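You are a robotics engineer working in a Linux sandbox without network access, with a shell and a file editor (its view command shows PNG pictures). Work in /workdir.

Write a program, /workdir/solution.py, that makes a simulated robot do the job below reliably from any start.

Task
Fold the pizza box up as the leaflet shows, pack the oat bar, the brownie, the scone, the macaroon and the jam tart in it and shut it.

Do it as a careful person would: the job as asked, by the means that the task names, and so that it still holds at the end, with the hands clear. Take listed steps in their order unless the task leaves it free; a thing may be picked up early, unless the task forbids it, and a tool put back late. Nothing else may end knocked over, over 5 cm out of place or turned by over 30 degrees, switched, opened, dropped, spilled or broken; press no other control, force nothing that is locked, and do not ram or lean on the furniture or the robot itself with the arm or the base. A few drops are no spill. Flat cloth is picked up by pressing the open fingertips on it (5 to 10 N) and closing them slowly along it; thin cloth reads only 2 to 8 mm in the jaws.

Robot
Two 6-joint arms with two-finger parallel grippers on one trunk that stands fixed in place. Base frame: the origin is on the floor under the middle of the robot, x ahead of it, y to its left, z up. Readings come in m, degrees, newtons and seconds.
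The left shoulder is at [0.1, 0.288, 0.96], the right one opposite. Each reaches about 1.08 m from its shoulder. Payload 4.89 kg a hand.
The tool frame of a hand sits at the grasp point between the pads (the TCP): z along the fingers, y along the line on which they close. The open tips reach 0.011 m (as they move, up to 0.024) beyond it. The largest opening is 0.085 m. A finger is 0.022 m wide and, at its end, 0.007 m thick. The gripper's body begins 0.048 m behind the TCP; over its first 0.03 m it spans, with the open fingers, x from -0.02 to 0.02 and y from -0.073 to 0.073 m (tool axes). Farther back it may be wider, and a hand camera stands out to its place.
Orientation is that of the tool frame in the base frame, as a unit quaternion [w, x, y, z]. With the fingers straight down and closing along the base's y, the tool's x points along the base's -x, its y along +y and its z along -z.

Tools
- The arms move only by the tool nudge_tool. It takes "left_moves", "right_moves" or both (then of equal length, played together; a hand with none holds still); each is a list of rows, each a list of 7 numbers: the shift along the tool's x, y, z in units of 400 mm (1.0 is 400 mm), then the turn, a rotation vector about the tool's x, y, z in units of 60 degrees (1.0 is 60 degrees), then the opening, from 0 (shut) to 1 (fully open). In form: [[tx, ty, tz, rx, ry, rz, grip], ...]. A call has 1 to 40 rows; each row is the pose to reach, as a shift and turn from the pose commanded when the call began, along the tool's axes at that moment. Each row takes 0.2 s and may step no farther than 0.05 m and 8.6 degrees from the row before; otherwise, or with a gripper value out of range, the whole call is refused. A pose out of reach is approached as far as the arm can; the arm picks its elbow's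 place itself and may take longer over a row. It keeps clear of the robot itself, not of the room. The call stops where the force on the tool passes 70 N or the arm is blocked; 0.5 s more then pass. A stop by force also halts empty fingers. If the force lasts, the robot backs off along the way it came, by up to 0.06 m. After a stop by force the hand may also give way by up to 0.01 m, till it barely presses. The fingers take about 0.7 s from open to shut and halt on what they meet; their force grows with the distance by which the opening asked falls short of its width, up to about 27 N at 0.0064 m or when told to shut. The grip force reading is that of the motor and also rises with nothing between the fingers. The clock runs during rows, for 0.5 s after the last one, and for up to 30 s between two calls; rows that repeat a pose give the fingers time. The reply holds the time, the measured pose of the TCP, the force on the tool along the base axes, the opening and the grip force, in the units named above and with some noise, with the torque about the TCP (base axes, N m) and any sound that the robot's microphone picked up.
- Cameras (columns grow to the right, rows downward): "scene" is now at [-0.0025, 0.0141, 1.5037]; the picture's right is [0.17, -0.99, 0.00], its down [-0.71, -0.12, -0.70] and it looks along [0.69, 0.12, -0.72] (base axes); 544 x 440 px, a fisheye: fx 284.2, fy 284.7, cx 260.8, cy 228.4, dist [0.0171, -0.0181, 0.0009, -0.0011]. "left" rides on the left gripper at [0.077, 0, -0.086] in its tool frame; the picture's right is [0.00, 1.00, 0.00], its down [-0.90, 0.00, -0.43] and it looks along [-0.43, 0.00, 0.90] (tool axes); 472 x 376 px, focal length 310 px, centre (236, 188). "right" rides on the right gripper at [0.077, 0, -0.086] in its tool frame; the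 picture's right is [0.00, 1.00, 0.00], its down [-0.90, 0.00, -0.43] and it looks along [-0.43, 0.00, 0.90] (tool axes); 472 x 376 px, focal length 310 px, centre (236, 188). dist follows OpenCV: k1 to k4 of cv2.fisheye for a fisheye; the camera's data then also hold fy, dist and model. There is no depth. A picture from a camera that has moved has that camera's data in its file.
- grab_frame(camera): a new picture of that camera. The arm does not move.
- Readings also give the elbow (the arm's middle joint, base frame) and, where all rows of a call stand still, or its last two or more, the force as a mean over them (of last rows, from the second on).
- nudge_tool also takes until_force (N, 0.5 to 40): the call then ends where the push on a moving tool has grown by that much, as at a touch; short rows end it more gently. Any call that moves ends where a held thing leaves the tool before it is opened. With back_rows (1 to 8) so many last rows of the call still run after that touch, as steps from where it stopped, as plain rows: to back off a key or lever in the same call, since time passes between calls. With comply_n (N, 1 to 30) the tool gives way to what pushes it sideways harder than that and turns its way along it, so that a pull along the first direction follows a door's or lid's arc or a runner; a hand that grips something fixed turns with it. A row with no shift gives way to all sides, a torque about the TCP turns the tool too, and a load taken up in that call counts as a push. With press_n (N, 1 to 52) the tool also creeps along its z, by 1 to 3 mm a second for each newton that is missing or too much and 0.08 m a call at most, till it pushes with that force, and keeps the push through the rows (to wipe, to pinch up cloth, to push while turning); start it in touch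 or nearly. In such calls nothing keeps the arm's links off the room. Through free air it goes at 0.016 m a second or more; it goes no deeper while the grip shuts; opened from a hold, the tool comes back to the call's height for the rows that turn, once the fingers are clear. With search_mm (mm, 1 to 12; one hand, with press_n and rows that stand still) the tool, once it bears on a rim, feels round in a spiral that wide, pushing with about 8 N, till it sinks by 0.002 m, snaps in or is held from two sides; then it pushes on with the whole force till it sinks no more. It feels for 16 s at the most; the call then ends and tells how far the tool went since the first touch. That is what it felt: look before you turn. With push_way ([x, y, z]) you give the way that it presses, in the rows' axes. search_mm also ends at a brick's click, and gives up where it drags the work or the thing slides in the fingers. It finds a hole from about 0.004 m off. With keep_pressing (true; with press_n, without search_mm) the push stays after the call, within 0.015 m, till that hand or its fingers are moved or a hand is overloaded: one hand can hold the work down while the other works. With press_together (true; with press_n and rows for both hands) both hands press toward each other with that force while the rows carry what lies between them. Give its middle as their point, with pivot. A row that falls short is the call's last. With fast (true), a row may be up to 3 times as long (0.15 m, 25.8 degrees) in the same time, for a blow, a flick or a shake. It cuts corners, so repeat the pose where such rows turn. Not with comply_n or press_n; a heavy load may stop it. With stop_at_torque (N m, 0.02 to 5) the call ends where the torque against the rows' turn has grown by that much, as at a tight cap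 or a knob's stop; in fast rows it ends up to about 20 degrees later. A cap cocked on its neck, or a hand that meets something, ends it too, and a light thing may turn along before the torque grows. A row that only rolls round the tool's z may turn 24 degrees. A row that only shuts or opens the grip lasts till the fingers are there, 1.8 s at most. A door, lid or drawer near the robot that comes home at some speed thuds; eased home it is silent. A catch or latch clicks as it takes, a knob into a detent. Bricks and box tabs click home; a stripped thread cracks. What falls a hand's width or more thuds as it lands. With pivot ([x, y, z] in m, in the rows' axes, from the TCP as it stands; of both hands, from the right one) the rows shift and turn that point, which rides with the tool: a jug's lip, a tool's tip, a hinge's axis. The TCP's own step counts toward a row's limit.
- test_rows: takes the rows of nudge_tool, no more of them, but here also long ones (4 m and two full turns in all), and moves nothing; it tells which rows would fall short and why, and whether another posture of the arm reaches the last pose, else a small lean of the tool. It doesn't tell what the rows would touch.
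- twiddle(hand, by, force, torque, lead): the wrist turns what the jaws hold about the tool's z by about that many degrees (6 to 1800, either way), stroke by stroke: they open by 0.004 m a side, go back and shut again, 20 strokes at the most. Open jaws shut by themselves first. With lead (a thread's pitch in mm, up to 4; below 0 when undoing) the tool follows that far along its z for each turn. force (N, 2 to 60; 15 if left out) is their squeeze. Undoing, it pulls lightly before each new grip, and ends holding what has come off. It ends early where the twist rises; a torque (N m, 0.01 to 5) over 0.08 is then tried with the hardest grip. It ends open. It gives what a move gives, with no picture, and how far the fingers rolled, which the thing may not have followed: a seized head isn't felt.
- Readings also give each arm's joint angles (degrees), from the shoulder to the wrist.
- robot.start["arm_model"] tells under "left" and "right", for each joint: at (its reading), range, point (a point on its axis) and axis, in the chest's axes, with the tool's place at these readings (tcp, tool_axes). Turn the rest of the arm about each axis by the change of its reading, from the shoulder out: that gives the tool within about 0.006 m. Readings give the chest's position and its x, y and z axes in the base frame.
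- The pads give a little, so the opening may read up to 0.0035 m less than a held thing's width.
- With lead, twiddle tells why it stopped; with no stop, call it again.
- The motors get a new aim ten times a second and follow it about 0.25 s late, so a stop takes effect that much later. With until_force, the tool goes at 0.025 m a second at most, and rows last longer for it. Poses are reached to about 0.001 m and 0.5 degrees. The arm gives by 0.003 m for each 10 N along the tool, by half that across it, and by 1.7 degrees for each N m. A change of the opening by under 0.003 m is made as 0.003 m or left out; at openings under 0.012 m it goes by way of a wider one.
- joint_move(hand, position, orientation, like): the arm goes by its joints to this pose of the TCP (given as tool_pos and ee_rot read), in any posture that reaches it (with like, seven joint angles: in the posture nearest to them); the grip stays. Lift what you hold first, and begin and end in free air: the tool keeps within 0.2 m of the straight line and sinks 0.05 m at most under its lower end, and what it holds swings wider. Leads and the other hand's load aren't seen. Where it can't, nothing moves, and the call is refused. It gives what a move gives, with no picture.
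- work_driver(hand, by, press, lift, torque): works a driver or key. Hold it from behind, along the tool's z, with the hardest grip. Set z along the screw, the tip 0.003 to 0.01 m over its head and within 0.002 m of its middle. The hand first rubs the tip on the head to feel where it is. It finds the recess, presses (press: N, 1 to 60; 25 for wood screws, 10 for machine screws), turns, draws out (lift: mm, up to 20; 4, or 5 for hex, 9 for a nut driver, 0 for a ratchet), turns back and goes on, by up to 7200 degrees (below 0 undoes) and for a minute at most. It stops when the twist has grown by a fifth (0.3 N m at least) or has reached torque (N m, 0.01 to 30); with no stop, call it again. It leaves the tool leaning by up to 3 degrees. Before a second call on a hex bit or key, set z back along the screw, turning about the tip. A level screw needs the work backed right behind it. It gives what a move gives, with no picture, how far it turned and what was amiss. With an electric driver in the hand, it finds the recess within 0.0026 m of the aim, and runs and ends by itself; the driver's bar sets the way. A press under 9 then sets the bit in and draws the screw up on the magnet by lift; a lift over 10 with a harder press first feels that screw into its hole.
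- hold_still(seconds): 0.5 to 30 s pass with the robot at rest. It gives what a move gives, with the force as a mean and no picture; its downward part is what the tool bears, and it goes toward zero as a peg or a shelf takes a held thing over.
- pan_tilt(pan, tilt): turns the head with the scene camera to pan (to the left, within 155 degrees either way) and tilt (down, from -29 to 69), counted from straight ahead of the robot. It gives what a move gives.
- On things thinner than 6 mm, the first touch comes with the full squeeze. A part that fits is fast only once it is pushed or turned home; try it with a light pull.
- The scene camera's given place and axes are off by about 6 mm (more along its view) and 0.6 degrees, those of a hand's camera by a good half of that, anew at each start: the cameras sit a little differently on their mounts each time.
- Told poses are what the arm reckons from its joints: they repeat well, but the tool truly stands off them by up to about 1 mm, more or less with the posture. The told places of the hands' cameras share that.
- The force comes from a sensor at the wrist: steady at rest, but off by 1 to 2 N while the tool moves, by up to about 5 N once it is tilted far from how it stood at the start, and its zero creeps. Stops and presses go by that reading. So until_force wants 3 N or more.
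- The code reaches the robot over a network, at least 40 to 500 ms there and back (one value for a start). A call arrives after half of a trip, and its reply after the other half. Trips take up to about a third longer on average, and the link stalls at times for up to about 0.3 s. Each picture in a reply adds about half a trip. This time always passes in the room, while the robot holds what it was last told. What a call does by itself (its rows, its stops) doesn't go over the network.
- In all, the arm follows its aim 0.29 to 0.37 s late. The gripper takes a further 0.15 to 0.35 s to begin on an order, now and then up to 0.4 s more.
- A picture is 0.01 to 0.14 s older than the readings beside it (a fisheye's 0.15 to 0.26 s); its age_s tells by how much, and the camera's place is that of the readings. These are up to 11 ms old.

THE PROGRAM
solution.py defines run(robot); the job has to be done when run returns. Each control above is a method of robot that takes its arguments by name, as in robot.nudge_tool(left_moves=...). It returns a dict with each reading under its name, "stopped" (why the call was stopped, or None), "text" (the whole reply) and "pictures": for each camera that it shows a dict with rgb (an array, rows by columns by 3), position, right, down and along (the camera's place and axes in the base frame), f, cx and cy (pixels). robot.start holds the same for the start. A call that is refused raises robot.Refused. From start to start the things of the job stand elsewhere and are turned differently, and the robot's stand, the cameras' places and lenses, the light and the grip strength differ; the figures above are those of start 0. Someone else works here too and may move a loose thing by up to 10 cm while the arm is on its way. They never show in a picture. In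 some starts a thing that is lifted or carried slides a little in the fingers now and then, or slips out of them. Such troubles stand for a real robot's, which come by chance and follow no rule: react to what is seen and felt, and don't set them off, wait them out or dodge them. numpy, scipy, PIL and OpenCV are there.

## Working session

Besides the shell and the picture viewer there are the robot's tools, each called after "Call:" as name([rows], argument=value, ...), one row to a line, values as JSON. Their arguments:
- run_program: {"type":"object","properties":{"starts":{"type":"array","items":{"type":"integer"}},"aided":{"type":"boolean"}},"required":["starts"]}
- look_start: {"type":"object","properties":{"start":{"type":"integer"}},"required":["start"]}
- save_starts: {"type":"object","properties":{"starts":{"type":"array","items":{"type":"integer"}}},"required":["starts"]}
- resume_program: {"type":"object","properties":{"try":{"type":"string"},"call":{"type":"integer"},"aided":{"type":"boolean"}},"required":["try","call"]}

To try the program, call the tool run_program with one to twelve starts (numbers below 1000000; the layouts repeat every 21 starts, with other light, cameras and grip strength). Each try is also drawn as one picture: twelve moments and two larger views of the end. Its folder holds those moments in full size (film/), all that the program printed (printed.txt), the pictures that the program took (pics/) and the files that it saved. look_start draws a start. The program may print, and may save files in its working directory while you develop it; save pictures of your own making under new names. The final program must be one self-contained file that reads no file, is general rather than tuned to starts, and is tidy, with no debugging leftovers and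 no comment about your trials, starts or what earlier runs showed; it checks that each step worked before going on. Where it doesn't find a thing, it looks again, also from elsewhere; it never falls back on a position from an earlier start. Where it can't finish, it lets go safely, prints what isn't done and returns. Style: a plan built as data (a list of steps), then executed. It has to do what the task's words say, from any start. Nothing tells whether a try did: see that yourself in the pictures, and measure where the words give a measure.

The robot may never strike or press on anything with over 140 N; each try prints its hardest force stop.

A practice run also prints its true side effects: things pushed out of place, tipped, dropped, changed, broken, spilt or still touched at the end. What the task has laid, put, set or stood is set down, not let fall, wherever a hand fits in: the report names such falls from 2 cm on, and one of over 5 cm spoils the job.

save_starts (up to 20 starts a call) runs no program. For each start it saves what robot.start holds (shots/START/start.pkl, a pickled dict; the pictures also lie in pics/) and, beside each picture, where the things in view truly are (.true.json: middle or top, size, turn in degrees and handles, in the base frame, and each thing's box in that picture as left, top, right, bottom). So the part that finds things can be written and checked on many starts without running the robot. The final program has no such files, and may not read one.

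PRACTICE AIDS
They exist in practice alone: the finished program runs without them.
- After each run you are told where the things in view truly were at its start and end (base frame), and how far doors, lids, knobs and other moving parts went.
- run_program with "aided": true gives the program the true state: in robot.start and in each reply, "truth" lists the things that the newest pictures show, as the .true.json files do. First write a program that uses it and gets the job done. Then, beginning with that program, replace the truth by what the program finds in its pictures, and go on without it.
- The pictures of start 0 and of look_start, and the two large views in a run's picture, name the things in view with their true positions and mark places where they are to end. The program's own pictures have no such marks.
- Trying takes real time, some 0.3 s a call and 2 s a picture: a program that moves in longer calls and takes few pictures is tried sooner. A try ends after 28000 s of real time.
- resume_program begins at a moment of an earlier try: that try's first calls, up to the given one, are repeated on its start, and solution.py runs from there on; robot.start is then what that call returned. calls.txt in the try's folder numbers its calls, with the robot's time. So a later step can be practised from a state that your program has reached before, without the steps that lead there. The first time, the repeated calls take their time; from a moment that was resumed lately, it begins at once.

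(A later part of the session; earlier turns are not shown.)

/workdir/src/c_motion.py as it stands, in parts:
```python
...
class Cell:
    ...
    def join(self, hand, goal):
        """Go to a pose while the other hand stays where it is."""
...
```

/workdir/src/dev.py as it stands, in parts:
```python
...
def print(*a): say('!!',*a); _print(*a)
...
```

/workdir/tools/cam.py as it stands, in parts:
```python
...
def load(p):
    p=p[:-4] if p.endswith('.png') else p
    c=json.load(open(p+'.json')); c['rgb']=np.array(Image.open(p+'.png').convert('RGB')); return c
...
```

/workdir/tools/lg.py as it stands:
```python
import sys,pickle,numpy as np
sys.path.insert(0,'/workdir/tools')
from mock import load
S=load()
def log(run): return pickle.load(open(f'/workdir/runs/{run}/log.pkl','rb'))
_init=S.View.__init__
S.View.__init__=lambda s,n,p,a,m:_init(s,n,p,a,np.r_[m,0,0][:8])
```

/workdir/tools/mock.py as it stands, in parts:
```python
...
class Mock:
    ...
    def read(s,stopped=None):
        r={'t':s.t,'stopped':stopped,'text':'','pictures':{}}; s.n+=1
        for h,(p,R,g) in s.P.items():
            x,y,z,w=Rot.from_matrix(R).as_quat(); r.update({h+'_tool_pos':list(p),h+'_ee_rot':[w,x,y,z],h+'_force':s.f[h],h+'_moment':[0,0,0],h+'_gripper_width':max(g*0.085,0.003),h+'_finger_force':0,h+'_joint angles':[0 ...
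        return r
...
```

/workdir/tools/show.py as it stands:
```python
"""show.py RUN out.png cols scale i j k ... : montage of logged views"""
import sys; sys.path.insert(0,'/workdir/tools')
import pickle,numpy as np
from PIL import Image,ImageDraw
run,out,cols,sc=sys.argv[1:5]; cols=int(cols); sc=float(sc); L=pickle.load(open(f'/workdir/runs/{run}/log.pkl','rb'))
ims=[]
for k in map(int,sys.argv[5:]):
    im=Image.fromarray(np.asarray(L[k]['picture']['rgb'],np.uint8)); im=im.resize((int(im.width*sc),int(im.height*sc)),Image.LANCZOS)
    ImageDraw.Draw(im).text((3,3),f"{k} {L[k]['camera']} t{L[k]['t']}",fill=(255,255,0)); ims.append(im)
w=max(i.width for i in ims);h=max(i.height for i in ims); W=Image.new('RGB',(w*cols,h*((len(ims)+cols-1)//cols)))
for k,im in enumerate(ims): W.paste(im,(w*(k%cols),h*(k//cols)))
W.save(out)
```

```bash
cd /workdir; for r in 055_start356 055_start316; do grep -n '== pack the brownie' -A62 runs/$r/trace.txt | grep -v 'let_go\|grab_\|hold_still\|pan_tilt' | cut -c1-200 | awk '/!! /{print; exit} {print}'; done; for r in runs/055_*; do echo $r $(grep -A300 '== shut' $r/trace.txt | grep '# swung\|# tucked\|# home\|look ' | cut -c1-90 | tr -s ' ' | tr '\n' ';'); done | cut -c1-700
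```

```text
536:== pack the brownie
540-427 1058.5 right join<travel<search_from<seek n10  p[0.9349, -0.2307, 0.9515] F[0.5, 0.5, 0.5] w0.0851 g0.0 oF[-1.0, -0.0, 1.0]  
543-     spot 51 {'jam tart': [-0.0, -0.0, -0.0], 'macaroon': [-1.0, -0.0, -0.0], 'scone': [-0.0, 1.0, -0.0], 'brownie': [-1.0, 0.0, -0.0]} missed ['oat bar']
544-430 1064.9 right join<travel<alone<go_to_pastry n13  p[0.9429, -0.2274, 0.855] F[1.4, 0.6, -0.1] w0.0644 g0.0 oF[-1.0, -0.0, 1.0]  
547-   # pack brownie right (180, 90, 12, 0, 0, 0) 0.83 [ 0.002  -0.0005  0.    ] 0.0
548-433 1067.3 right move_pastry<pack n1  p[0.9438, -0.2279, 0.855] F[1.8, 0.6, 0.0] w0.0644 g0.1 oF[-1.0, -0.0, 1.0]  
549-434 1069.0 right lower<move_pastry<pack n4  p[0.9444, -0.2278, 0.8092] F[0.9, 0.1, 0.3] w0.0644 g0.0 oF[-2.0, -0.0, 1.0]  
550-435 1073.1 right lower<move_pastry<pack n17 {'until_force': 3.5} p[0.9446, -0.2279, 0.7748] F[1.5, 0.1, 0.1] w0.0644 g0.1 oF[-1.0, -0.0, 1.0]  
551-   # down [ 0.0002 -0.001  -0.0001] [1.5 0.1 0.1]
552-436 1075.1 right grip<move_pastry<pack n5  p[0.9444, -0.2279, 0.7747] F[1.0, -0.1, -0.2] w0.0435 g0.1 oF[-1.0, -0.0, 1.0] stopped in row 5 (right hand): the held thing left the tool; the commanded
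553-437 1076.9 right grip<move_pastry<pack n5  p[0.9448, -0.227, 0.7748] F[0.8, -0.4, -0.2] w0.0441 g0.1 oF[-1.0, -0.0, 1.0]  
554-438 1078.2 right move_pastry<pack n3  p[0.9443, -0.2267, 0.8288] F[1.5, -0.1, -0.7] w0.0441 g1.0 oF[-2.0, -0.0, 1.0]  
558-grip force [1.3, 1.1, 0.5]
559-442 1086.0 right move_pastry<pack n18  p[0.6741, -0.3006, 0.8292] F[0.6, 0.7, 0.6] w0.0441 g0.9 oF[-1.0, -0.0, 1.0]  
563-grip force [1.3, 0.5, 0.6]
568-     glance scene True 0.0017
569-450 1093.3 right lower<set_down<move_pastry<pack n2  p[0.6741, -0.3007, 0.8022] F[0.5, 0.3, 1.0] w0.0435 g0.0 oF[-1.0, -0.0, 1.0]  
570-451 1095.9 right lower<set_down<move_pastry<pack n17 {'until_force': 3.5} p[0.674, -0.3008, 0.7866] F[0.8, 0.4, 0.0] w0.0435 g0.2 oF[-1.0, -1.0, 0.0] stopped in row 10 (right hand): the force on t
571-   # down [-0.0002 -0.0002  0.0187] [0.8 0.4 0. ]
572-452 1100.9 right move_pastry<pack n21  p[0.9448, -0.2258, 0.8282] F[1.0, -0.1, -0.5] w0.0435 g0.0 oF[-1.0, -1.0, 1.0]  
573-453 1102.0 right lower<set_down<move_pastry<pack n2  p[0.9445, -0.2266, 0.8094] F[1.1, -0.1, 0.5] w0.0435 g0.0 oF[-1.0, -0.0, 1.0]  
574-454 1106.2 right lower<set_down<move_pastry<pack n17 {'until_force': 3.5} p[0.9443, -0.2266, 0.775] F[1.4, 0.3, 0.2] w0.0435 g0.1 oF[-1.0, -1.0, 1.0]  
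575-   # down [-0.0001  0.0003  0.0001] [1.4 0.3 0.2]
576-455 1107.9 right grip<set_down<move_pastry<pack n3  p[0.9443, -0.2266, 0.775] F[1.2, 0.3, 0.2] w0.0644 g0.2 oF[-1.0, -1.0, 1.0]  
577-456 1109.6 right set_down<move_pastry<pack n5  p[0.9447, -0.2266, 0.8649] F[1.7, 0.4, -0.6] w0.0644 g0.1 oF[-1.0, -1.0, 1.0]  
578-!! pack the brownie: something is in the way of the brownie
512:== pack the brownie
516-405 993.3 left join<travel<search_from<seek n11  p[0.781, 0.4525, 0.9498] F[0.8, 0.9, -0.8] w0.0853 g0.0 oF[-1.0, -0.0, 1.0]  
519-     spot 49 {'scone': [0.0, 0.0, -0.0], 'macaroon': [-1.0, 0.0, -0.0], 'jam tart': [1.0, 1.0, -0.0], 'brownie': [0.0, 1.0, -0.0]} missed ['oat bar']
520-408 999.0 left join<travel<alone<go_to_pastry n8  p[0.7729, 0.4662, 0.8563] F[1.5, 0.2, -0.5] w0.0643 g0.0 oF[-0.0, -0.0, 1.0]  
523-   # pack brownie left (0, 0, -24, 0, 0, 0) 0.67 [ 0.0005 -0.001   0.    ] 1.0
524-411 1001.2 left move_pastry<pack n1  p[0.773, 0.4653, 0.8563] F[1.5, 0.6, -1.0] w0.0643 g0.1 oF[-0.0, -0.0, 1.0]  
525-412 1002.7 left lower<move_pastry<pack n4  p[0.7736, 0.4654, 0.8101] F[2.1, 0.9, -0.5] w0.0643 g0.1 oF[-0.0, -1.0, 1.0]  
526-413 1006.8 left lower<move_pastry<pack n17 {'until_force': 3.5} p[0.7744, 0.4654, 0.7764] F[1.8, 1.4, -0.2] w0.0643 g0.1 oF[-0.0, -0.0, 1.0]  
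527-   # down [ 0.0017 -0.0007  0.0004] [ 1.8  1.4 -0.2]
528-414 1009.4 left grip<move_pastry<pack n5  p[0.7743, 0.4659, 0.7761] F[2.0, 0.7, -0.6] w0.0436 g0.0 oF[-0.0, -1.0, 1.0] stopped in row 5 (left hand): the held thing left the tool; the commanded pos
529-415 1011.1 left grip<move_pastry<pack n5  p[0.772, 0.4664, 0.7763] F[1.3, 1.3, -0.7] w0.044 g0.9 oF[-0.0, -0.0, 1.0]  
530-416 1012.4 left move_pastry<pack n3  p[0.7719, 0.4664, 0.83] F[1.9, 1.0, -1.0] w0.044 g0.9 oF[-0.0, -0.0, 1.0]  
534-grip force [0.8, 0.6, 1.4]
535-420 1019.8 left move_pastry<pack n18  p[0.6901, 0.118, 0.8295] F[2.0, 1.0, -1.2] w0.044 g1.1 oF[-0.0, -1.0, 1.0]  
539-grip force [0.4, 0.8, 1.1]
544-     glance scene True 0.0022
545-428 1026.7 left lower<set_down<move_pastry<pack n2  p[0.6899, 0.1181, 0.8026] F[2.0, 0.1, -0.3] w0.0436 g0.0 oF[-0.0, -1.0, 1.0]  
546-429 1029.0 left lower<set_down<move_pastry<pack n17 {'until_force': 3.5} p[0.6903, 0.118, 0.7904] F[2.6, 0.3, -1.0] w0.044 g0.9 oF[-0.0, -1.0, 2.0] stopped in row 8 (left hand): the force on the t
547-   # down [-0.0001 -0.0001  0.0214] [ 2.6  0.3 -1. ]
548-430 1033.6 left move_pastry<pack n20  p[0.7726, 0.4656, 0.8311] F[1.2, 0.6, -0.3] w0.0436 g0.1 oF[-0.0, -0.0, 1.0]  
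549-431 1034.7 left lower<set_down<move_pastry<pack n2  p[0.7725, 0.4661, 0.8113] F[1.8, 0.8, -0.3] w0.0436 g0.0 oF[-0.0, -0.0, 1.0]  
550-432 1038.8 left lower<set_down<move_pastry<pack n17 {'until_force': 3.5} p[0.7729, 0.4661, 0.7773] F[1.3, 0.8, -0.6] w0.0436 g0.0 oF[-0.0, -1.0, 1.0]  
551-   # down [ 0.0002 -0.      0.0013] [ 1.3  0.8 -0.6]
552-433 1040.5 left grip<set_down<move_pastry<pack n3  p[0.7728, 0.4661, 0.7773] F[1.3, 0.6, -0.5] w0.0648 g0.0 oF[-0.0, -1.0, 1.0]  
553-434 1042.2 left set_down<move_pastry<pack n5  p[0.7725, 0.466, 0.8668] F[1.7, 1.1, -0.4] w0.0643 g0.1 oF[-0.0, -0.0, 1.0]  
554-!! pack the brownie: something is in the way of the brownie
runs/055_start315 look 81 left ok moved [-0.6 0.8] err [-0.3 0.2] 0.2 {'bw': 36}; # swung 146 [ 1.4 -0.6 -0.1]; # swung 163 [ 1.8 -0.9 0.2]; look 87 left ok moved [-0. -1.4] err [-0.7 -1.3] 0.0 {'bw': 90, 'lid': 73}; # tucked [ 1.9 -3.6 6.3] [-0.4 3.8 1. ]; # swung 180 [ 1.6 -0.5 1. ]; # home 0.0486 [-0.1 -1.2 12.1]; look 95 left ok moved [0.6 0.1] err [-0.3 -1.1] 0.1 {'bw': 92, 'lid': 90};
runs/055_start316 look 92 left ok moved [-0.5 -0.2] err [0.2 0.3] 0.2 {'bw': 36}; # swung 146 [ 0.6 -1.7 2.1]; # swung 163 [ 2.2 -1.4 1.5]; look 98 left ok moved [ 1.2 -0.1] err [1.1 0. ] 0.0 {'bw': 90, 'lid': 71}; # tucked [ 1. -4.4 7.3] [-2.6 1.8 0.3]; # swung 180 [ 1.6 -1.5 3.6]; # home 0.0475 [ 0.5 -2. 11.9]; look 106 left ok moved [ 0. -0.4] err [ 0.9 -0.3] -0.1 {'bw': 91, 'lid': 91};
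runs/055_start318 look 88 right ok moved [ 1.4 -1.6] err [ 1.3 -1.1] -0.0 {'bw': 36}; # swung 146 [-2.7 0. -1.1]; # swung 163 [-3.1 0.2 -0.3]; look 94 left ok moved [-1. 0.2] err [-0. -1.] -0.5 {'bw': 93, 'lid': 70}; # tucked [-4.5 -2. 5.9] [-0.5 1.2 0.6]; # swung 180 [-1.9 0.9 0.1]; # home 0.0481 [-3.8 0.6 12.6]; look 102 left ok moved [ 0.6 -0.4] err [ 0.6 -1.3] -0.1 {'bw': 91, 'lid': 91};
runs/055_start320 look 78 left ok moved [-0.4 -0. ] err [ 0.3 -0.2] 0.0 {'bw': 36}; # swung 146 [ 1.3 -1.1 -1.2]; # swung 163 [ 2.1 -0.3 -0.4]; look 84 left ok moved [ 1.5 -0.3] err [ 1.4 -0.8] 0.2 {'bw': 89, 'lid': 73}; # tucked [ 1.4 -3. 6.1] [1.2 4.2 0. ]; # swung 180 [ 2.1 -0.8 0. ]; # home 0.0481 [-0.2 -0.9 10.6]; look 92 left ok moved [-0.2 0.1] err [ 0.4 -1. ] -0.2 {'bw': 91, 'lid': 91};
runs/055_start322 look 79 left ok moved [-0.7 0. ] err [-0.7 0.1] -0.0 {'bw': 36}; # swung 146 [-0.4 -1.4 0.5]; # swung 163 [ 0.5 -0.4 1.7]; look 85 left ok moved [ 2.1 -0.2] err [ 1. -0.8] -0.1 {'bw': 89, 'lid': 72}; # tucked [ 0.5 -4.1 6.7] [0. 3.2 0.3]; # swung 180 [ 0.1 -0.9 2. ]; # home 0.0478 [-1.2 -1.9 11.8]; look 93 left ok moved [-1.2 0.2] err [-0.4 -0.4] -0.1 {'bw': 91, 'lid': 91};
runs/055_start329
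runs/055_start331 look 79 right ok moved [ 1.1 -0.9] err [ 0.8 -1.2] -0.1 {'bw': 36}; # swung 146 [0.4 2.3 0.4]; # swung 163 [-0.3 1.7 2.1]; look 85 left ok moved [-0.5 1. ] err [-0.1 -0.4] -0.5 {'bw': 94, 'lid': 69}; # tucked [-0.9 -0.8 6.1] [1.8 2.7 1.9]; # swung 180 [0.5 2.1 1.9]; # home 0.0481 [-0.7 3.8 12. ]; look 93 left ok moved [-0.1 -0.7] err [-0.2 -0.8] -0.3 {'bw': 91, 'lid': 91};
runs/055_start335 look 79 right ok moved [-0.7 0.1] err [0.4 0.5] 0.1 {'bw': 36}; # swung 146 [ 1.4 -0.6 -0.3]; # swung 163 [ 1.2 -0.7 0.6]; look 85 left ok moved [-0.1 -2. ] err [-0. -1.2] -0.6 {'bw': 93, 'lid': 69}; # tucked [-0.5 -2.1 6.2] [ 1.2 1.3 -3.9]; # swung 180 [ 2.1 -0.5 0.6]; # home 0.0479 [ 0.3 0.6 11.4]; look 93 left ok moved [0.8 0.1] err [ 0.5 -1.1] -0.4 {'bw': 91, 'lid': 91};
runs/055_start339 look 79 right ok moved [ 1.6 -1.5] err [ 0.5 -1.2] -0.2 {'bw': 36}; # swung 146 [-1.1 -1.4 0.6]; # swung 163 [-1.1 -1.8 0.6]; look 85 left ok moved [-0.3 -0.5] err [-0.1 -0.9] -0.2 {'bw': 95, 'lid': 65}; # tucked [-2.1 -3.3 6.6] [ 2. 0.4 -1.8]; # swung 180 [-0.3 -1.4 2. ]; # home 0.0481 [-1.9 -0.9 11.4]; look 93 left ok moved [ 0.6 -0.3] err [ 0.6 -1.7] -0.2 {'bw': 91, 'lid': 91};
runs/055_start350
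runs/055_start352 look 80 right ok moved [ 0.9 -1.2] err [ 1. -0.3] 0.3 {'bw': 36}; look 82 right ok moved [-1.8 0.5] err [0.1 0.9] 0.3 ; look 83 right ok moved [ 0.8 -1.1] err [ 0.9 -0.3] 0.3 {'bw': 36}; # swung 146 [-1.9 -0.8 0.5]; # swung 163 [-0.4 0.3 1.8]; look 89 left ok moved [-0. 0.6] err [0.2 0. ] -0.3 {'bw': 93, 'lid': 70}; # tucked [-4.2 -4. 8.2] [2.1 2.7 0.4]; # swung 180 [-0.8 0.9 2.6]; # home 0.0483 [-2. 1.6 10.7]; look 97 left ok moved [ 0.2 -0.8] err [ 0.4 -0.8] -0.0 {'bw': 91, 'lid': 91};
runs/055_start356 look 84 right ok moved [-0.9 -1.5] err [ 0.4 -0.9] -0.2 {'bw': 37}; # swung 146 [0.5 0.3 1.9]; # swung 163 [0.3 0.7 2.6]; look 90 left ok moved [-0.4 0.1] err [-0.4 -0.7] 0.1 {'bw': 94, 'lid': 68}; # tucked [-1.8 -2.8 9.6] [-0.2 2. 1. ]; # swung 180 [0.8 0.5 3.3]; # home 0.0483 [-0.6 0.4 10.6]; look 98 left ok moved [ 0.9 -0.1] err [ 0.6 -0.7] 0.1 {'bw': 91, 'lid': 91};
```

```bash
cd /workdir; for r in 055_start356 055_start316; do grep -n '== pack the oat' -A130 runs/$r/trace.txt | grep 'spot\|# pack\|# down\|!!\|==\|look [0-9]' | cut -c1-200; done; python3 tools/show.py 055_start356 view/a.png 3 1.0 49 52 53 56 57 58
```

```text
491:== pack the oat bar
496-393 1007.7 hold_still wait<_view<spot_pastries<search_from<seek
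497-394  grab_frame _view<spot_pastries<search_from<seek<pack
498-     spot 44 {'scone': [0.0, 1.0, -0.0], 'macaroon': [-1.0, 0.0, -0.0], 'oat bar': [-0.0, 1.0, -0.0], 'jam tart': [-0.0, 0.0, -0.0], 'brownie': [-1.0, 1.0, -0.0]} missed []
502-   # pack oat bar right (0, 270, 0, 0, 0, 0.15) 0.81 [0.0005 0.001  0.    ] -3.0
506-   # down [-0.0001 -0.0007 -0.0004] [ 1.2  0.3 -0.2]
525-   # down [ 0.0002 -0.0005  0.0002] [ 0.8  0.3 -1.1]
531-     look 48 right ok moved [-0.1  0.2] err [-0.1  0.4] -0.1 
533-422 1052.5 hold_still wait<_view<spot_pastries<search_from<seek
534-423  grab_frame _view<spot_pastries<search_from<seek<pack
535-     spot 49 {'oat bar': [0.0, 1.0, -0.0]} missed ['brownie', 'scone', 'macaroon', 'jam tart']
536-== pack the brownie
541-428 1059.7 hold_still wait<_view<spot_pastries<search_from<seek
542-429  grab_frame _view<spot_pastries<search_from<seek<pack
543-     spot 51 {'jam tart': [-0.0, -0.0, -0.0], 'macaroon': [-1.0, -0.0, -0.0], 'scone': [-0.0, 1.0, -0.0], 'brownie': [-1.0, 0.0, -0.0]} missed ['oat bar']
547-   # pack brownie right (180, 90, 12, 0, 0, 0) 0.83 [ 0.002  -0.0005  0.    ] 0.0
551-   # down [ 0.0002 -0.001  -0.0001] [1.5 0.1 0.1]
571-   # down [-0.0002 -0.0002  0.0187] [0.8 0.4 0. ]
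575-   # down [-0.0001  0.0003  0.0001] [1.4 0.3 0.2]
578-!! pack the brownie: something is in the way of the brownie
588-     look 56 right ok moved [0.4 0.9] err [0.1 0.2] -0.1 
593-469 1132.1 hold_still wait<_view<spot_pastries<search_from<seek
594-470  grab_frame _view<spot_pastries<search_from<seek<pack
595-     spot 58 {'jam tart': [-0.0, 0.0, -0.0], 'macaroon': [-1.0, -0.0, -0.0], 'scone': [0.0, 1.0, -0.0]} missed ['oat bar', 'brownie']
597-472 1142.5 hold_still wait<_view<spot_pastries<search_from<seek
598-473  grab_frame _view<spot_pastries<search_from<seek<pack
599-     spot 59 {'jam tart': [-0.0, 1.0, -0.0], 'macaroon': [-2.0, 1.0, -0.0]} missed ['oat bar', 'brownie', 'scone']
601-475 1146.0 hold_still wait<_view<spot_pastries<search_from<seek
602-476  grab_frame _view<spot_pastries<search_from<seek<pack
603-     spot 60 {'jam tart': [-1.0, 0.0, -0.0], 'scone': [-0.0, 0.0, -0.0], 'macaroon': [-2.0, -0.0, -0.0]} missed ['oat bar', 'brownie']
606-479 1158.9 hold_still wait<_view<spot_pastries<search_from<seek
607-480  grab_frame _view<spot_pastries<search_from<seek<pack
608-     spot 61 {'oat bar': [-1.0, -1.0, -0.0], 'brownie': [-1.0, 1.0, -0.0]} missed ['scone', 'macaroon', 'jam tart']
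609-== pack the scone
615-486 1173.5 hold_still wait<_view<spot_pastries<search_from<seek
616-487  grab_frame _view<spot_pastries<search_from<seek<pack
617-     spot 63 {'scone': [0.0, 1.0, -0.0], 'macaroon': [-1.0, 0.0, -0.0]} missed ['oat bar', 'brownie', 'jam tart']
621-   # pack scone right (0, 330, 0, 0, 0, 0) 0.91 [0.001  0.0005 0.    ] 0.0
465:== pack the oat bar
470-370 938.8 hold_still wait<_view<spot_pastries<search_from<seek
471-371  grab_frame _view<spot_pastries<search_from<seek<pack
473-     spot 42 {'oat bar': [-0.0, 1.0, -0.0], 'scone': [1.0, 0.0, -0.0], 'jam tart': [2.0, 0.0, -0.0], 'macaroon': [-0.0, -0.0, -0.0], 'brownie': [0.0, 0.0, -0.0]} missed []
478-   # pack oat bar left (0, 270, -12, 12, 0, 0) 0.92 [-0.0005  0.001   0.    ] 0.0
482-   # down [ 0.0002  0.0008 -0.0002] [1.2 0.9 0. ]
501-   # down [-0.001   0.0014 -0.0007] [-0.3  0.   1.5]
507-     look 46 left ok moved [-0.6  0. ] err [0.9 0.7] 0.1 
509-400 987.6 hold_still wait<_view<spot_pastries<search_from<seek
510-401  grab_frame _view<spot_pastries<search_from<seek<pack
511-     spot 47 {'oat bar': [-0.0, 1.0, -0.0]} missed ['scone', 'macaroon']
512-== pack the brownie
517-406 994.5 hold_still wait<_view<spot_pastries<search_from<seek
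518-407  grab_frame _view<spot_pastries<search_from<seek<pack
519-     spot 49 {'scone': [0.0, 0.0, -0.0], 'macaroon': [-1.0, 0.0, -0.0], 'jam tart': [1.0, 1.0, -0.0], 'brownie': [0.0, 1.0, -0.0]} missed ['oat bar']
523-   # pack brownie left (0, 0, -24, 0, 0, 0) 0.67 [ 0.0005 -0.001   0.    ] 1.0
527-   # down [ 0.0017 -0.0007  0.0004] [ 1.8  1.4 -0.2]
547-   # down [-0.0001 -0.0001  0.0214] [ 2.6  0.3 -1. ]
551-   # down [ 0.0002 -0.      0.0013] [ 1.3  0.8 -0.6]
554-!! pack the brownie: something is in the way of the brownie
564-     look 54 left ok moved [-0.7 -0.9] err [1.3 0.7] 0.1 
569-447 1061.2 hold_still wait<_view<spot_pastries<search_from<seek
570-448  grab_frame _view<spot_pastries<search_from<seek<pack
571-     spot 56 {'jam tart': [1.0, 0.0, -0.0], 'macaroon': [-1.0, -0.0, -0.0]} missed ['oat bar', 'brownie', 'scone']
573-450 1064.2 hold_still wait<_view<spot_pastries<search_from<seek
574-451  grab_frame _view<spot_pastries<search_from<seek<pack
575-     spot 57 {'jam tart': [1.0, 0.0, -0.0], 'macaroon': [-0.0, -0.0, -0.0]} missed ['oat bar', 'brownie', 'scone']
577-453 1067.4 hold_still wait<_view<spot_pastries<search_from<seek
578-454  grab_frame _view<spot_pastries<search_from<seek<pack
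579-     spot 58 {'jam tart': [1.0, 0.0, -0.0], 'scone': [1.0, 0.0, -0.0], 'macaroon': [-0.0, -0.0, -0.0]} missed ['oat bar', 'brownie']
581-456 1071.7 hold_still wait<_view<spot_pastries<search_from<seek
582-457  grab_frame _view<spot_pastries<search_from<seek<pack
583-     spot 59 {'oat bar': [0.0, 1.0, -0.0], 'brownie': [0.0, 0.0, -0.0]} missed ['scone', 'macaroon', 'jam tart']
588-   # pack brownie right (0, 90, 0, 0, 0, 0) 0.29 [ 0.0005 -0.0015  0.    ] -16.0
589-!! pack the brownie: the brownie is not where it was
```

View /workdir/view/a.png

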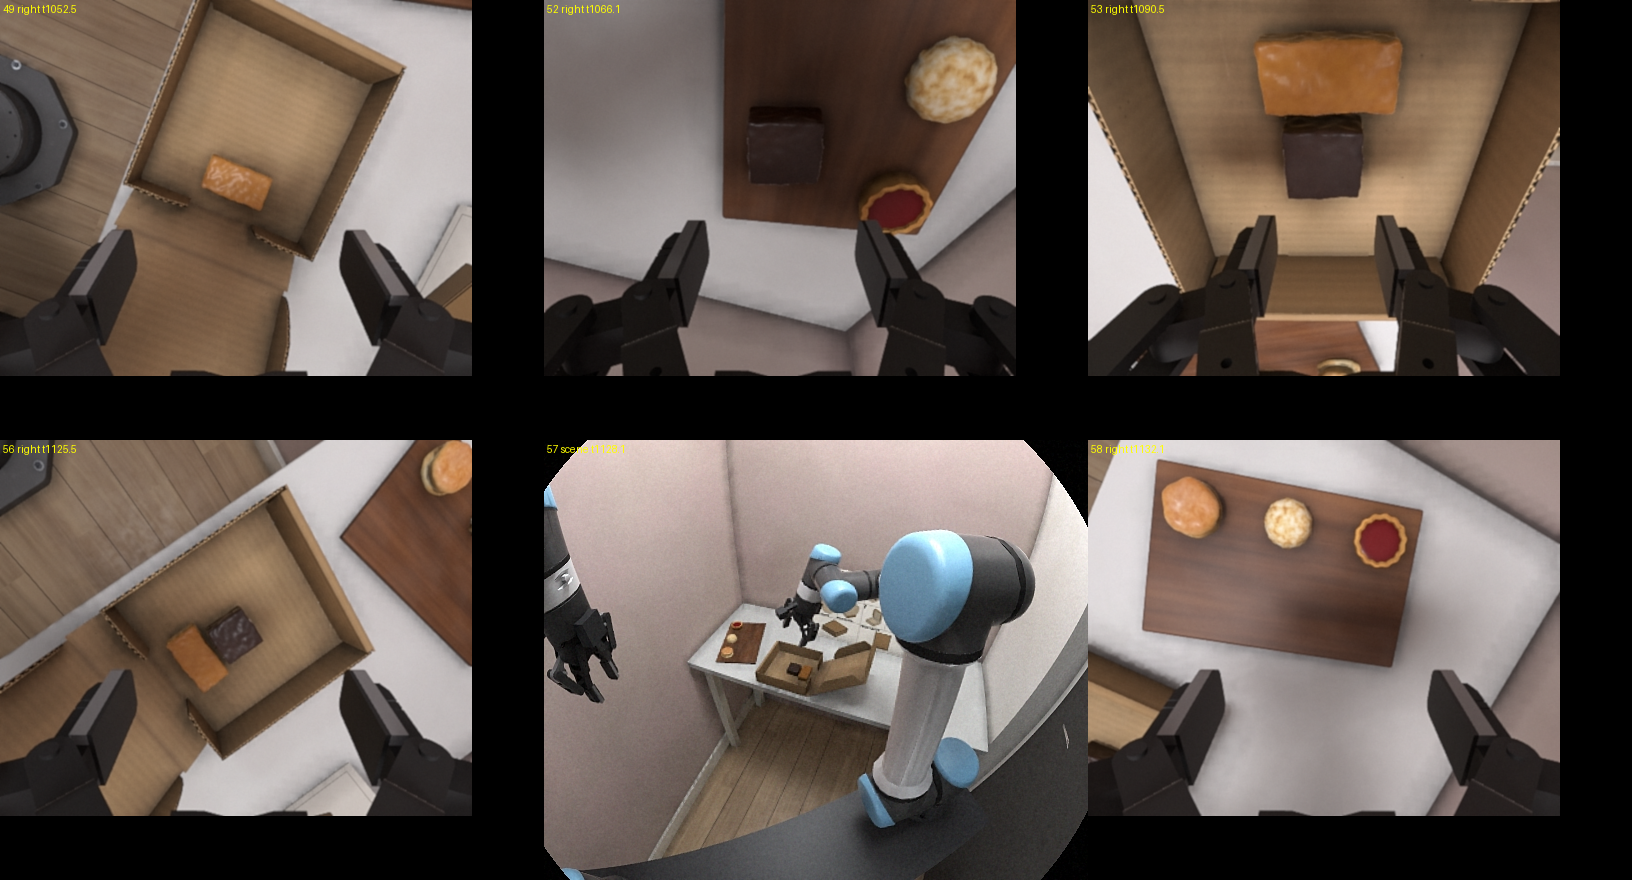

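```bash
cd /workdir; cat > /tmp/q4.py <<'E'
import sys,glob,re,pickle,numpy as np
N=['oat bar','brownie','scone','macaroon','jam tart']
for d in sorted(glob.glob('/workdir/runs/05[45]_*')):
    t=open(d+'/trace.txt').read()
    if '== pack' not in t: continue
    L=pickle.load(open(d+'/log.pkl','rb')); out=[]
    for n in N:
        if '== pack the '+n not in t: continue
        b=t[t.index('== pack the '+n):]; b=b[:b.index('\n== ')] if '\n== ' in b else b
        s=''
        for e in L:
            if e['step']=='pack the '+n and e['camera']!='scene' and n in e['truth']:
                p,R,g=e['aim'][e['camera']]; T=e['truth'][n]
                if g<0.6 and np.linalg.norm(p[:2]-T['centre'][:2])<0.04 and p[2]<0.845:
                    tip=p[2]-abs(R[2,2])*(0.024-0.013*g**2.6)-abs(R[2,0])*0.011
                    s+=' %+.0f'%((T['foot_top_z'][0]-tip+0.002)*1000)
        gf=[np.mean(eval(x)) for x in re.findall(r'grip force (\[.*\])',b)]
        w=[float(x) for x in re.findall(r' move_pastry<pack n[23] .* w(\S+)',b)]
        out.append(f"{n[:3]}{s} g{np.round(gf,1).tolist()} w{w[:1]}"+'!'*b.count('!!'))
    print(d[-12:],' | '.join(out))
E
python3 /tmp/q4.py
```

```text
054_start212 oat g[4.4, 4.3] w[0.064] | bro -1 g[1.1, 1.3] w[0.0427] | sco -1 g[1.7, 2.0] w[0.0451] | mac -1 g[0.1, 6.5, 6.0] w[0.0413]! | jam +0 g[1.2, 1.2] w[0.0448]
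054_start213 oat g[4.4, 4.4] w[0.064] | bro -26 g[0.8, 0.8] w[0.0432]! | sco -1 g[1.0, 1.5] w[0.0464] | mac -10 g[5.0, 4.9] w[] | jam g[] w[]!!!!!!
054_start214 oat -9 g[10.9, 10.9] w[] | bro -0 g[1.1, 1.1] w[0.0437] | sco +1 g[1.5, 1.5] w[0.0453] | mac +1 g[8.5, 8.6] w[0.0428] | jam +0 g[1.4, 1.8] w[0.0439]
054_start220 oat g[4.3, 4.1] w[0.0641] | bro +0 g[0.7, 0.7] w[0.0432] | sco +0 g[0.8, 1.2] w[0.0464] | mac +1 g[4.4, 3.9] w[0.0435] | jam +2 g[1.2, 1.1] w[0.0452]
054_start222 oat g[5.7, 5.6] w[0.0636] | bro +1 g[1.2, 0.9] w[0.0435] | sco +0 g[0.9, 0.8] w[0.0464] | mac +1 g[4.4, 4.5] w[0.0435] | jam +1 g[1.0, 1.0] w[0.0452]
054_start223 oat g[4.5, 4.5] w[0.0641] | bro -54 -53 -1 -1 g[0.0, 0.0, 0.0, 1.3, 0.6] w[0.0435]! | sco -0 g[1.5, 1.4] w[0.0452] | mac -0 g[4.1, 4.5] w[0.0435] | jam -8 g[1.4, 1.0] w[0.0452]
054_start224 oat -3 g[6.3, 6.3] w[0.0343] | bro +0 g[1.0, 0.7] w[0.0437] | sco +0 g[1.0, 0.8] w[0.046] | mac +1 g[5.5, 5.4] w[0.0432] | jam +1 g[1.0, 1.0] w[0.0447]
054_start225 oat g[4.3, 4.1] w[0.0645]! | bro +0 g[1.2, 1.0] w[0.0435] | sco +2 g[0.9, 0.9, 0.8] w[0.0468] | mac +0 g[3.5, 3.7] w[0.0435] | jam +1 g[0.9, 1.0] w[0.0453]
054_start226 oat g[5.7, 5.8] w[0.0635] | bro -6 g[1.2, 1.5] w[0.0425] | sco -0 g[1.2, 1.4] w[0.0455] | mac +2 g[7.6, 7.6] w[0.0435] | jam +1 g[1.2, 0.0, 1.2, 1.3] w[0.0452]!
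054_start227 oat +0 g[7.5, 7.5] w[0.0344] | bro +0 g[0.9, 0.8] w[0.0428] | sco -1 g[2.2, 2.3] w[0.0448] | mac +0 g[5.4, 5.5] w[0.0431] | jam -9 g[1.3, 1.2] w[0.0451]
054_start228 oat +1 g[7.4, 7.2] w[0.0343] | bro -0 g[1.9, 1.8] w[0.0416] | sco +1 g[1.9, 1.8] w[0.0451] | mac +1 g[5.1, 5.1] w[0.0435] | jam +2 g[1.3, 0.9] w[0.0451]
054_start229 oat g[4.6, 4.4] w[0.064] | bro -0 g[1.1, 1.5] w[0.0424] | sco +1 g[0.9, 0.6] w[0.046] | mac -0 g[4.4, 4.2] w[0.0432] | jam +1 g[0.7, 0.7] w[0.0448]
055_start315 oat g[3.9, 4.2] w[0.0639] | bro +1 g[1.0, 0.7] w[0.0432] | sco +1 g[0.7, 0.8] w[0.0468] | mac -0 g[6.4, 5.9] w[0.0432] | jam +0 g[1.5, 1.6] w[0.0453]
055_start316 oat g[5.3, 5.4] w[0.0636] | bro -16 -11 g[0.9, 0.8, 0.9, 0.9] w[0.044]!! | sco -0 g[2.0, 1.7] w[0.0448] | mac -1 g[5.2, 5.1] w[0.0436] | jam -0 g[1.2, 1.0] w[0.0448]
055_start318 oat g[0.1, 0.0, 2.2, 2.2] w[0.0624] | bro -0 g[1.5, 1.6] w[0.0425] | sco -4 g[0.9, 1.0, 0.8] w[0.0452] | mac +2 g[9.5, 9.5] w[0.0433] | jam -7 g[1.4, 1.5] w[0.0445]
055_start320 oat -0 g[10.2, 10.5] w[0.0341] | bro +1 g[1.0, 1.0] w[0.0432] | sco -0 g[1.0, 1.0] w[0.0464] | mac +1 g[8.2, 8.7] w[0.0432] | jam +1 g[1.3, 1.3] w[0.0445]
055_start322 oat -9 g[9.4, 8.9] w[] | bro -1 g[0.8, 0.8] w[0.0432] | sco +1 g[0.7, 0.9] w[0.0467] | mac -1 g[6.8, 6.7] w[0.0432] | jam +1 +1 g[1.2, 0.5] w[0.0448]
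055_start331 oat g[4.0, 3.9] w[0.064] | bro -5 g[0.8, 1.1] w[0.0435] | sco +0 g[0.9, 0.9] w[0.0465] | mac -0 g[4.3, 4.1] w[0.0432] | jam -8 g[1.4, 1.1] w[0.0452]
055_start335 oat g[3.4, 3.6] w[0.0644] | bro -0 g[0.6, 0.7] w[0.0436] | sco +0 g[1.4, 1.3] w[0.0465] | mac +1 g[3.8, 4.0] w[0.0436] | jam -6 g[1.1, 0.9] w[0.0449]
055_start339 oat g[5.1, 4.9] w[0.0636] | bro -12 g[1.2, 1.4, 1.3] w[] | sco -4 g[0.7, 1.0, 0.8] w[0.0456] | mac -0 g[8.4, 8.3] w[0.0436] | jam -8 g[1.5, 1.4] w[0.0452]
055_start352 oat g[4.3, 4.1] w[0.0645] | bro -10 g[1.1, 0.9] w[] | sco -0 g[0.7, 0.9] w[0.0465] | mac -1 g[4.5, 4.4] w[0.0435] | jam -7 -7 g[0.8, 0.5] w[0.0455]
055_start356 oat g[5.0, 4.9] w[0.064] | bro -60 g[1.0, 0.8] w[0.0441]! | sco +1 g[1.5, 1.3] w[0.0464] | mac +1 g[6.7, 6.9] w[0.0435] | jam -8 g[1.0, 1.1] w[0.0448]
```

```bash
cd /workdir; cat src/exp.py; cat tools/dent.py tools/dn.py; ls runs | tail -60 | tr '\n' ' '; ls runs/053*/ | head -20; for r in $(ls -d runs/053* | head -3); do tail -12 $r/printed.txt | cut -c1-400; done
```

```text
ATTEMPTS=1
def grip_exp(cell):
    rig=cell.rig; seed=int(abs(cell.carton.centre[0])*1e6+cell.whites['left'][0][0]*1000); ch=np.random.default_rng(seed)
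    order=ch.permutation(8)[:6]%4
    SQ={'oat bar':(1.5,2.2,4.0),'brownie':(2.5,3.6,8),'scone':(3,4.5,9),'jam tart':(3.5,4.8,9),'macaroon':(1.8,2.4,3.1)}
    for k,(name,lengthwise) in enumerate([('oat bar',0),('oat bar',90),('brownie',0),('scone',0),('jam tart',0)]):
      try:
        kind=PASTRIES[name]; pastry=seek(cell,name); width=kind.size[0 if lengthwise else 1]; grip=width/STROKE
        def stroke(_,roll,lean):
            x,y=swing(X,Y,pastry.yaw+roll+lengthwise); R=axes(leaning(x,lean),x)
            tips=-R[:,2]*tip_depth(grip)-0.006*math.tan(math.radians(lean))*x
            take=Pose(pastry.foot+tips*[1,1,0]+(0.002+tip_reach(R,-Z,grip))*Z,R,min(1.0,grip+0.018/STROKE))
            return 0.0002*abs(lean),[take.shifted(0.08*Z),take]
        loose=[pastry_block(o,f) for o,f in cell.pastries.items() if o!=name]
        hand,choice,_,poses=cell.alone(stroke,[range(0,360,kind.turns),(0,-12,12,-24,24,-34,34)],loose,without=['board'])
        if not lower(rig,hand,poses[1]): raise Failed('down')
        S=order[k]; T=(width-SQ[name][S%3]/1000)/STROKE; mm=0.001/STROKE; out=[]
        def raw(gs,dz=0):
            rig.take(rig.robot.nudge_tool(**{hand+'_moves':[[0,0,dz*((i+1)%2),0,0,0,float(g)] for i,g in enumerate(gs)]})); return 's' if rig.reading['stopped'] else ''
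        cell.view(hand); first=len(LOG)-1
        for n in range(8):
            t0=rig.reading['t']
            f=raw([T+3.5*mm]*3) if S==3 else ''
            f+=raw([T]*5)
            w0=rig.width(hand); dt=rig.reading['t']-t0
            if f: raw([T]*3)
            g=rig.grip_force(hand); out.append(f"{f}{w0*1000:.1f}>{rig.width(hand)*1000:.1f}/{g:.1f}({dt:.1f})")
            raw([poses[1].grip]*2)
        cell.view(hand)
        say('EXP',S,name,lengthwise,round(T*85,1),first,' '.join(out))
        rig.aim[hand]=rig.measured(hand,poses[1].grip); rig.shift(hand,0.09*Z,step=0.02)
      except Failed as e: print(name,e); withdraw(cell)
PLAN[1:]=[Step('exp',grip_exp)]
"""dent.py RUN...: apparent length/width of the pastries in the views from above"""
import sys,glob; sys.path.insert(0,'/workdir/tools')
from lg import *
def measure(v,white,n,p,yaw):
    k=S.PASTRIES[n]; best=(-1,)
    for y in ([yaw] if k.turns>=90 else range(0,180,20)):
      for a in np.arange(-10,3,1.):
        for b in (np.arange(-10,3,1.) if k.turns>=90 else (-1,0,1)):
            kk=k._replace(size=(k.size[0]+a/1000,k.size[1]+b/1000,k.size[2]))
            feet=S.grid(p,S.X,(0.003,0.003),0.001).reshape(-1,3)
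            R=S.top_outline(kk,S.Pastry(p,y),v.place); m=R.mean(0); R=m+(R-m)*0.55
            i,o=(S.shade(v.at(v.pixels(feet[:,None]+r)),white) for r in R)
            st=np.linalg.norm((i-o)/(0.12,0.12,0.4),axis=-1); sc=(st/np.hypot(st,1)*np.sqrt(S.likeness(i,k.colours))).mean(1).max()
            if sc>best[0]: best=(sc,a,b)
    return best
if __name__=='__main__':
  for run in sys.argv[2:]:
    L=log(run)
    for n in sys.argv[1].split(','):
        n=[k for k in S.PASTRIES if k.startswith(n)][0]; out=[]
        for i,e in enumerate(L):
            t=e['truth'].get(n)
            if not t or e['camera']=='scene': continue
            v=S.View(e['camera'],e['picture'],e['arms'],e['mount']); p=np.array([*t['centre'][:2],t['foot_top_z'][0]])
            if p[2]<0.756 and S.unit(v.place-p)[2]>0.97 and S.shows(v,n,S.Pastry(p,t['yaw'])) and sum(o[1]==('B' if p[2]>0.746 else 'c') for o in out)<int(__import__('os').environ.get('N',2)):
                white=np.median([S.View(x['camera'],x['picture'],x['arms'],x['mount']).white() for x in L if x['camera']==e['camera']][:8],0)
                out.append((i,'B' if p[2]>0.746 else 'c',*map(int,measure(v,white,n,p,t['yaw'])[1:])))
        print(run,n,out)
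import sys,glob,re; sys.path.insert(0,'/workdir/tools')
from lg import *
import cv2
def width(e,name):
    v=S.View(e['camera'],e['picture'],e['arms'],e['mount']); t=e['truth'].get(name)
    return v,t
rows=[]
for d in sorted(glob.glob(f'/workdir/runs/{sys.argv[1]}_*')):
    run=d.split('/')[-1]
    for l in open(d+'/trace.txt'):
        if l.startswith('EXP'):
            m=re.match(r'EXP (\d) ([a-z ]+) (\d+) ([\d.]+) (\d+) (.*)',l); V,n,lw,T,k,rest=m.groups()
            rest=re.sub(r'\([0-9.]+\)','',rest); rest=re.sub(r'(?<![\d.])([0-9.]+)>\1/',r'\1/',rest)
            rows.append((n,lw,T,V,rest,run[9:],k))
for r in sorted(rows): print(*r)
051_start105 051_start106 051_start108 051_start110 051_start111 051_start112 051_start113 051_start114 051_start116 051_start119 051_start121 051_start125 052_start0 052_start1 052_start10 052_start105 052_start106 052_start110 052_start111 052_start18 052_start2 052_start4 052_start5 052_start6 053_start0 053_start1 053_start10 053_start105 053_start106 053_start110 053_start111 053_start18 053_start2 053_start4 053_start5 053_start6 054_start212 054_start213 054_start214 054_start220 054_start222 054_start223 054_start224 054_start225 054_start226 054_start227 054_start228 054_start229 055_start315 055_start316 055_start318 055_start320 055_start322 055_start329 055_start331 055_start335 055_start339 055_start350 055_start352 055_start356 runs/053_start0/:
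calls.txt
film
film.png
log.pkl
pics
printed.txt
snaps.pkl
solution.py
trace.txt

runs/053_start1/:
calls.txt
film
film.png
log.pkl
pics
printed.txt
snaps.pkl
solution.py
The box is folded, packed and shut.
oat bar it is out of reach
The box is folded, packed and shut.
oat bar down
The box is folded, packed and shut.
```

```bash
cd /workdir; python3 tools/dn.py 053 | grep -v oat; echo; python3 tools/dn.py 052 | grep -v oat | cut -c1-150; diff <(grep -A40 'def grip_exp' runs/052_start0/solution.py) <(grep -A40 'def grip_exp' runs/053_start0/solution.py)
```

```text
brownie 0 38.0 2 s39.2>38.8/1.3 38.5/1.1 37.4/1.9 s39.2>38.8/1.2 38.1/1.0 37.4/1.6 37.4/1.9 38.1/0.9 110 15
brownie 0 42.4 1 42.7>42.5/1.4 41.5/1.5 41.5/1.9 41.3/2.0 42.7/1.5 41.5/1.6 42.0/1.3 42.0/1.4 6 15
brownie 0 42.4 1 42.8/1.3 42.3/1.8 42.8/1.8 s44.0>43.7/1.0 42.8/1.4 42.0/1.7 s43.1>42.8/1.0 42.0/1.7 18 13
brownie 0 42.4 1 42.8/1.4 s43.6>43.2/0.9 42.8/1.1 43.2/0.8 42.8/1.4 43.2/1.1 42.8/1.4 43.2/1.1 10 13
brownie 0 42.4 1 43.3/0.7 s43.3/1.1 s43.3>42.8/1.1 s42.8>42.4/0.9 42.8/1.1 41.2/1.6 42.4/1.1 42.8/1.5 2 15
brownie 0 43.5 0 43.1/1.4 43.1/1.2 s43.7>44.0/1.0 s45.0>44.0/1.1 41.8/1.1 42.5/0.8 43.7/1.0 44.0/1.1 4 13
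brownie 0 43.5 0 44.0/1.4 41.9/2.0 s46.1>43.2/1.5 43.5/1.3 44.0/1.2 s44.0>43.5/0.9 44.0/1.1 44.0/0.9 106 13
brownie 0 43.5 3 43.6/0.9 43.6/1.1 44.0/1.3 s44.0>44.4/0.8 43.6/0.8 44.0/1.2 44.4/1.4 43.6/1.3 105 15
brownie 0 43.5 3 43.6/1.0 43.9/1.2 41.2/2.4 42.8/1.4 42.4/1.7 43.6/1.3 43.9/1.3 s44.9>42.4/1.4 1 13
brownie 0 43.5 3 43.7/1.3 42.5/1.4 43.7/1.0 43.1/1.2 43.1/1.1 43.1/1.2 42.5/1.3 44.0/1.1 111 15
brownie 0 43.5 3 44.1/1.3 s53.6>43.7/1.1 s44.5>42.9/1.8 44.1/1.0 42.6/1.3 43.7/1.2 44.1/0.7 42.9/1.5 5 15
brownie 0 43.5 3 s44.8>44.1/1.0 43.3/1.3 43.3/1.4 43.3/1.1 44.1/0.9 s44.8>42.6/1.6 44.1>43.7/1.2 s50.9>44.1/1.0 0 15
jam tart 0 40.0 2 40.1/6.1 39.6/6.3 41.5/3.9 41.5/4.1 41.5/4.5 41.5/4.2 41.5/4.2 41.5/4.3 6 21
jam tart 0 40.0 2 42.0/3.1 42.0/3.4 41.6/3.8 41.6/3.6 41.6>42.0/3.1 41.6/4.0 41.6/3.9 41.6/3.7 10 19
jam tart 0 44.2 1 45.2/1.2 44.5/1.6 44.9/1.7 45.2/1.2 44.9/1.9 45.2/1.2 44.9/1.5 45.2/1.0 1 19
jam tart 0 44.2 1 45.2/1.7 44.5/1.9 44.8/1.9 45.2/1.7 44.5/1.7 44.8/1.8 45.2/1.8 44.1/1.7 5 21
jam tart 0 45.5 0 45.8/1.2 45.1/1.5 44.8/1.7 44.8/1.6 45.5>45.1/1.3 45.5/1.1 45.8/0.8 45.1/1.3 110 21
jam tart 0 45.5 0 45.9/0.9 45.1/1.0 45.1/1.3 45.1/1.2 45.1/1.4 45.1/1.4 45.1/1.4 45.6/1.1 18 19
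jam tart 0 45.5 0 45.9>45.6/1.3 45.9/1.0 45.3/1.2 45.6/1.4 45.3/1.2 45.6>45.3/1.6 45.3/1.2 45.3/1.5 111 21
jam tart 0 45.5 0 46.0/1.0 46.4/1.2 s48.3>46.0/0.9 46.0/1.1 s55.2>46.0/0.7 46.4/0.9 s46.4/0.4 46.0/0.9 2 21
jam tart 0 45.5 0 46.0/1.2 46.0/1.0 45.6/1.1 45.6>46.0/0.7 46.0/1.3 s47.6>46.0/0.9 s49.6>46.0/1.1 s46.4/0.6 105 21
jam tart 0 45.5 0 46.0/1.2 s46.0/0.8 45.6/1.4 45.6/1.2 46.0/1.3 46.4/0.7 45.6/1.1 46.0/1.0 0 21
jam tart 0 45.5 0 46.1/0.1 46.1/0.0 46.1/0.1 46.1/0.1 46.1/0.0 46.1/0.1 46.1/0.1 46.1/0.1 106 19
scone 0 41.0 2 40.3/6.6 s42.0/1.6 41.3/1.6 39.9/2.7 41.3/1.7 39.9/2.8 41.6/1.4 39.9/2.8 110 18
scone 0 41.0 2 42.4/3.5 42.4/4.0 42.4/3.8 42.4/4.0 42.4/4.0 42.4/3.8 42.4/3.5 42.4/4.0 106 16
scone 0 41.0 2 42.5/4.4 42.8/4.0 s44.0>41.5/2.5 40.0/3.5 41.5/2.3 s41.8/0.9 41.2/1.4 s51.2>40.3/2.2 111 18
scone 0 41.0 2 42.6/3.9 42.6/3.8 42.9/3.5 s42.2>41.4/1.8 41.0/1.6 41.4/1.7 41.0/1.5 42.2/1.4 5 18
scone 0 41.0 2 42.8/3.7 42.4/3.8 42.8/3.6 42.8>42.4/3.8 42.8/3.4 42.4/3.4 42.8/3.5 42.8/2.9 2 18
scone 0 45.5 1 45.2/1.4 45.6/1.4 s46.4>46.0/0.4 44.8/1.9 46.0/1.5 44.8/1.9 45.2/2.1 45.6/1.4 0 18
scone 0 45.5 1 45.9/1.0 44.0/2.6 44.5/2.3 44.0/2.7 s45.9/1.2 44.5/1.9 45.9/1.5 s45.9/1.7 18 16
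scone 0 45.5 1 46.0/1.2 46.4/1.4 45.6>45.2/1.7 46.0/1.6 46.4/1.1 45.6/1.6 46.0/1.8 s47.2>45.6/1.7 1 16
scone 0 45.5 1 46.0/1.9 46.7/1.4 46.4/1.7 46.4/1.8 46.0/1.4 46.0/1.5 46.0/1.5 46.0/1.5 10 16
scone 0 47.0 0 47.3/1.2 s48.0>47.5/0.8 46.3/1.0 46.3/0.7 46.1/1.8 46.1/1.4 46.3>46.1/0.9 46.8/1.3 6 18
scone 0 47.0 0 47.6/1.1 44.4/2.1 47.6/1.0 44.4/2.4 47.6/1.3 44.4/2.3 47.6/0.9 45.6/1.8 105 18
scone 0 47.0 3 47.7/0.7 46.8/0.9 46.8/1.2 46.8/0.7 47.1/0.7 47.7/0.7 46.8/0.7 46.8/1.4 4 16

3,4c3,5
<     order=ch.permutation(6)%5
<     for k,(name,lengthwise) in enumerate([('oat bar',0),('oat bar',90),('brownie',0),('scone',0),('macaroon',0),('jam tart',0)]):
---
>     order=ch.permutation(8)[:6]%4
>     SQ={'oat bar':(1.5,2.2,4.0),'brownie':(2.5,3.6,8),'scone':(3,4.5,9),'jam tart':(3.5,4.8,9),'macaroon':(1.8,2.4,3.1)}
>     for k,(name,lengthwise) in enumerate([('oat bar',0),('oat bar',90),('brownie',0),('scone',0),('jam tart',0)]):
15c16
<         S=order[k]; T=(width-kind.squeeze)/STROKE; mm=0.001/STROKE; out=[]
---
>         S=order[k]; T=(width-SQ[name][S%3]/1000)/STROKE; mm=0.001/STROKE; out=[]
18c19,20
<         for n in range(7):
---
>         cell.view(hand); first=len(LOG)-1
>         for n in range(8):
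20,24c22,23
<             if S==0: f=''.join(raw([T+s*mm]*3) for s in (6.2,3.1,0))
<             if S==1: f=raw([T]*4)
<             if S==2: f=raw([T+6.4*mm]*3)+raw([T]*4)
<             if S==3: f=raw([T+8*mm]*3)+raw([T+s*mm for s in np.arange(7.5,-0.1,-0.5)]+[T]*3)
<             if S==4: f=raw([T]*8,0.0005/0.4)
---
>             f=raw([T+3.5*mm]*3) if S==3 else ''
>             f+=raw([T]*5)
29c28,29
<         say('EXP',S,name,lengthwise,round(T*85,1),' '.join(out))
---
>         cell.view(hand)
>         say('EXP',S,name,lengthwise,round(T*85,1),first,' '.join(out))Traceback (most recent call last):
  File "/workdir/tools/dn.py", line 12, in <module>
    m=re.match(r'EXP (\d) ([a-z ]+) (\d+) ([\d.]+) (\d+) (.*)',l); V,n,lw,T,k,rest=m.groups()
                                                                                   ^^^^^^^^
AttributeError: 'NoneType' object has no attribute 'groups'
```

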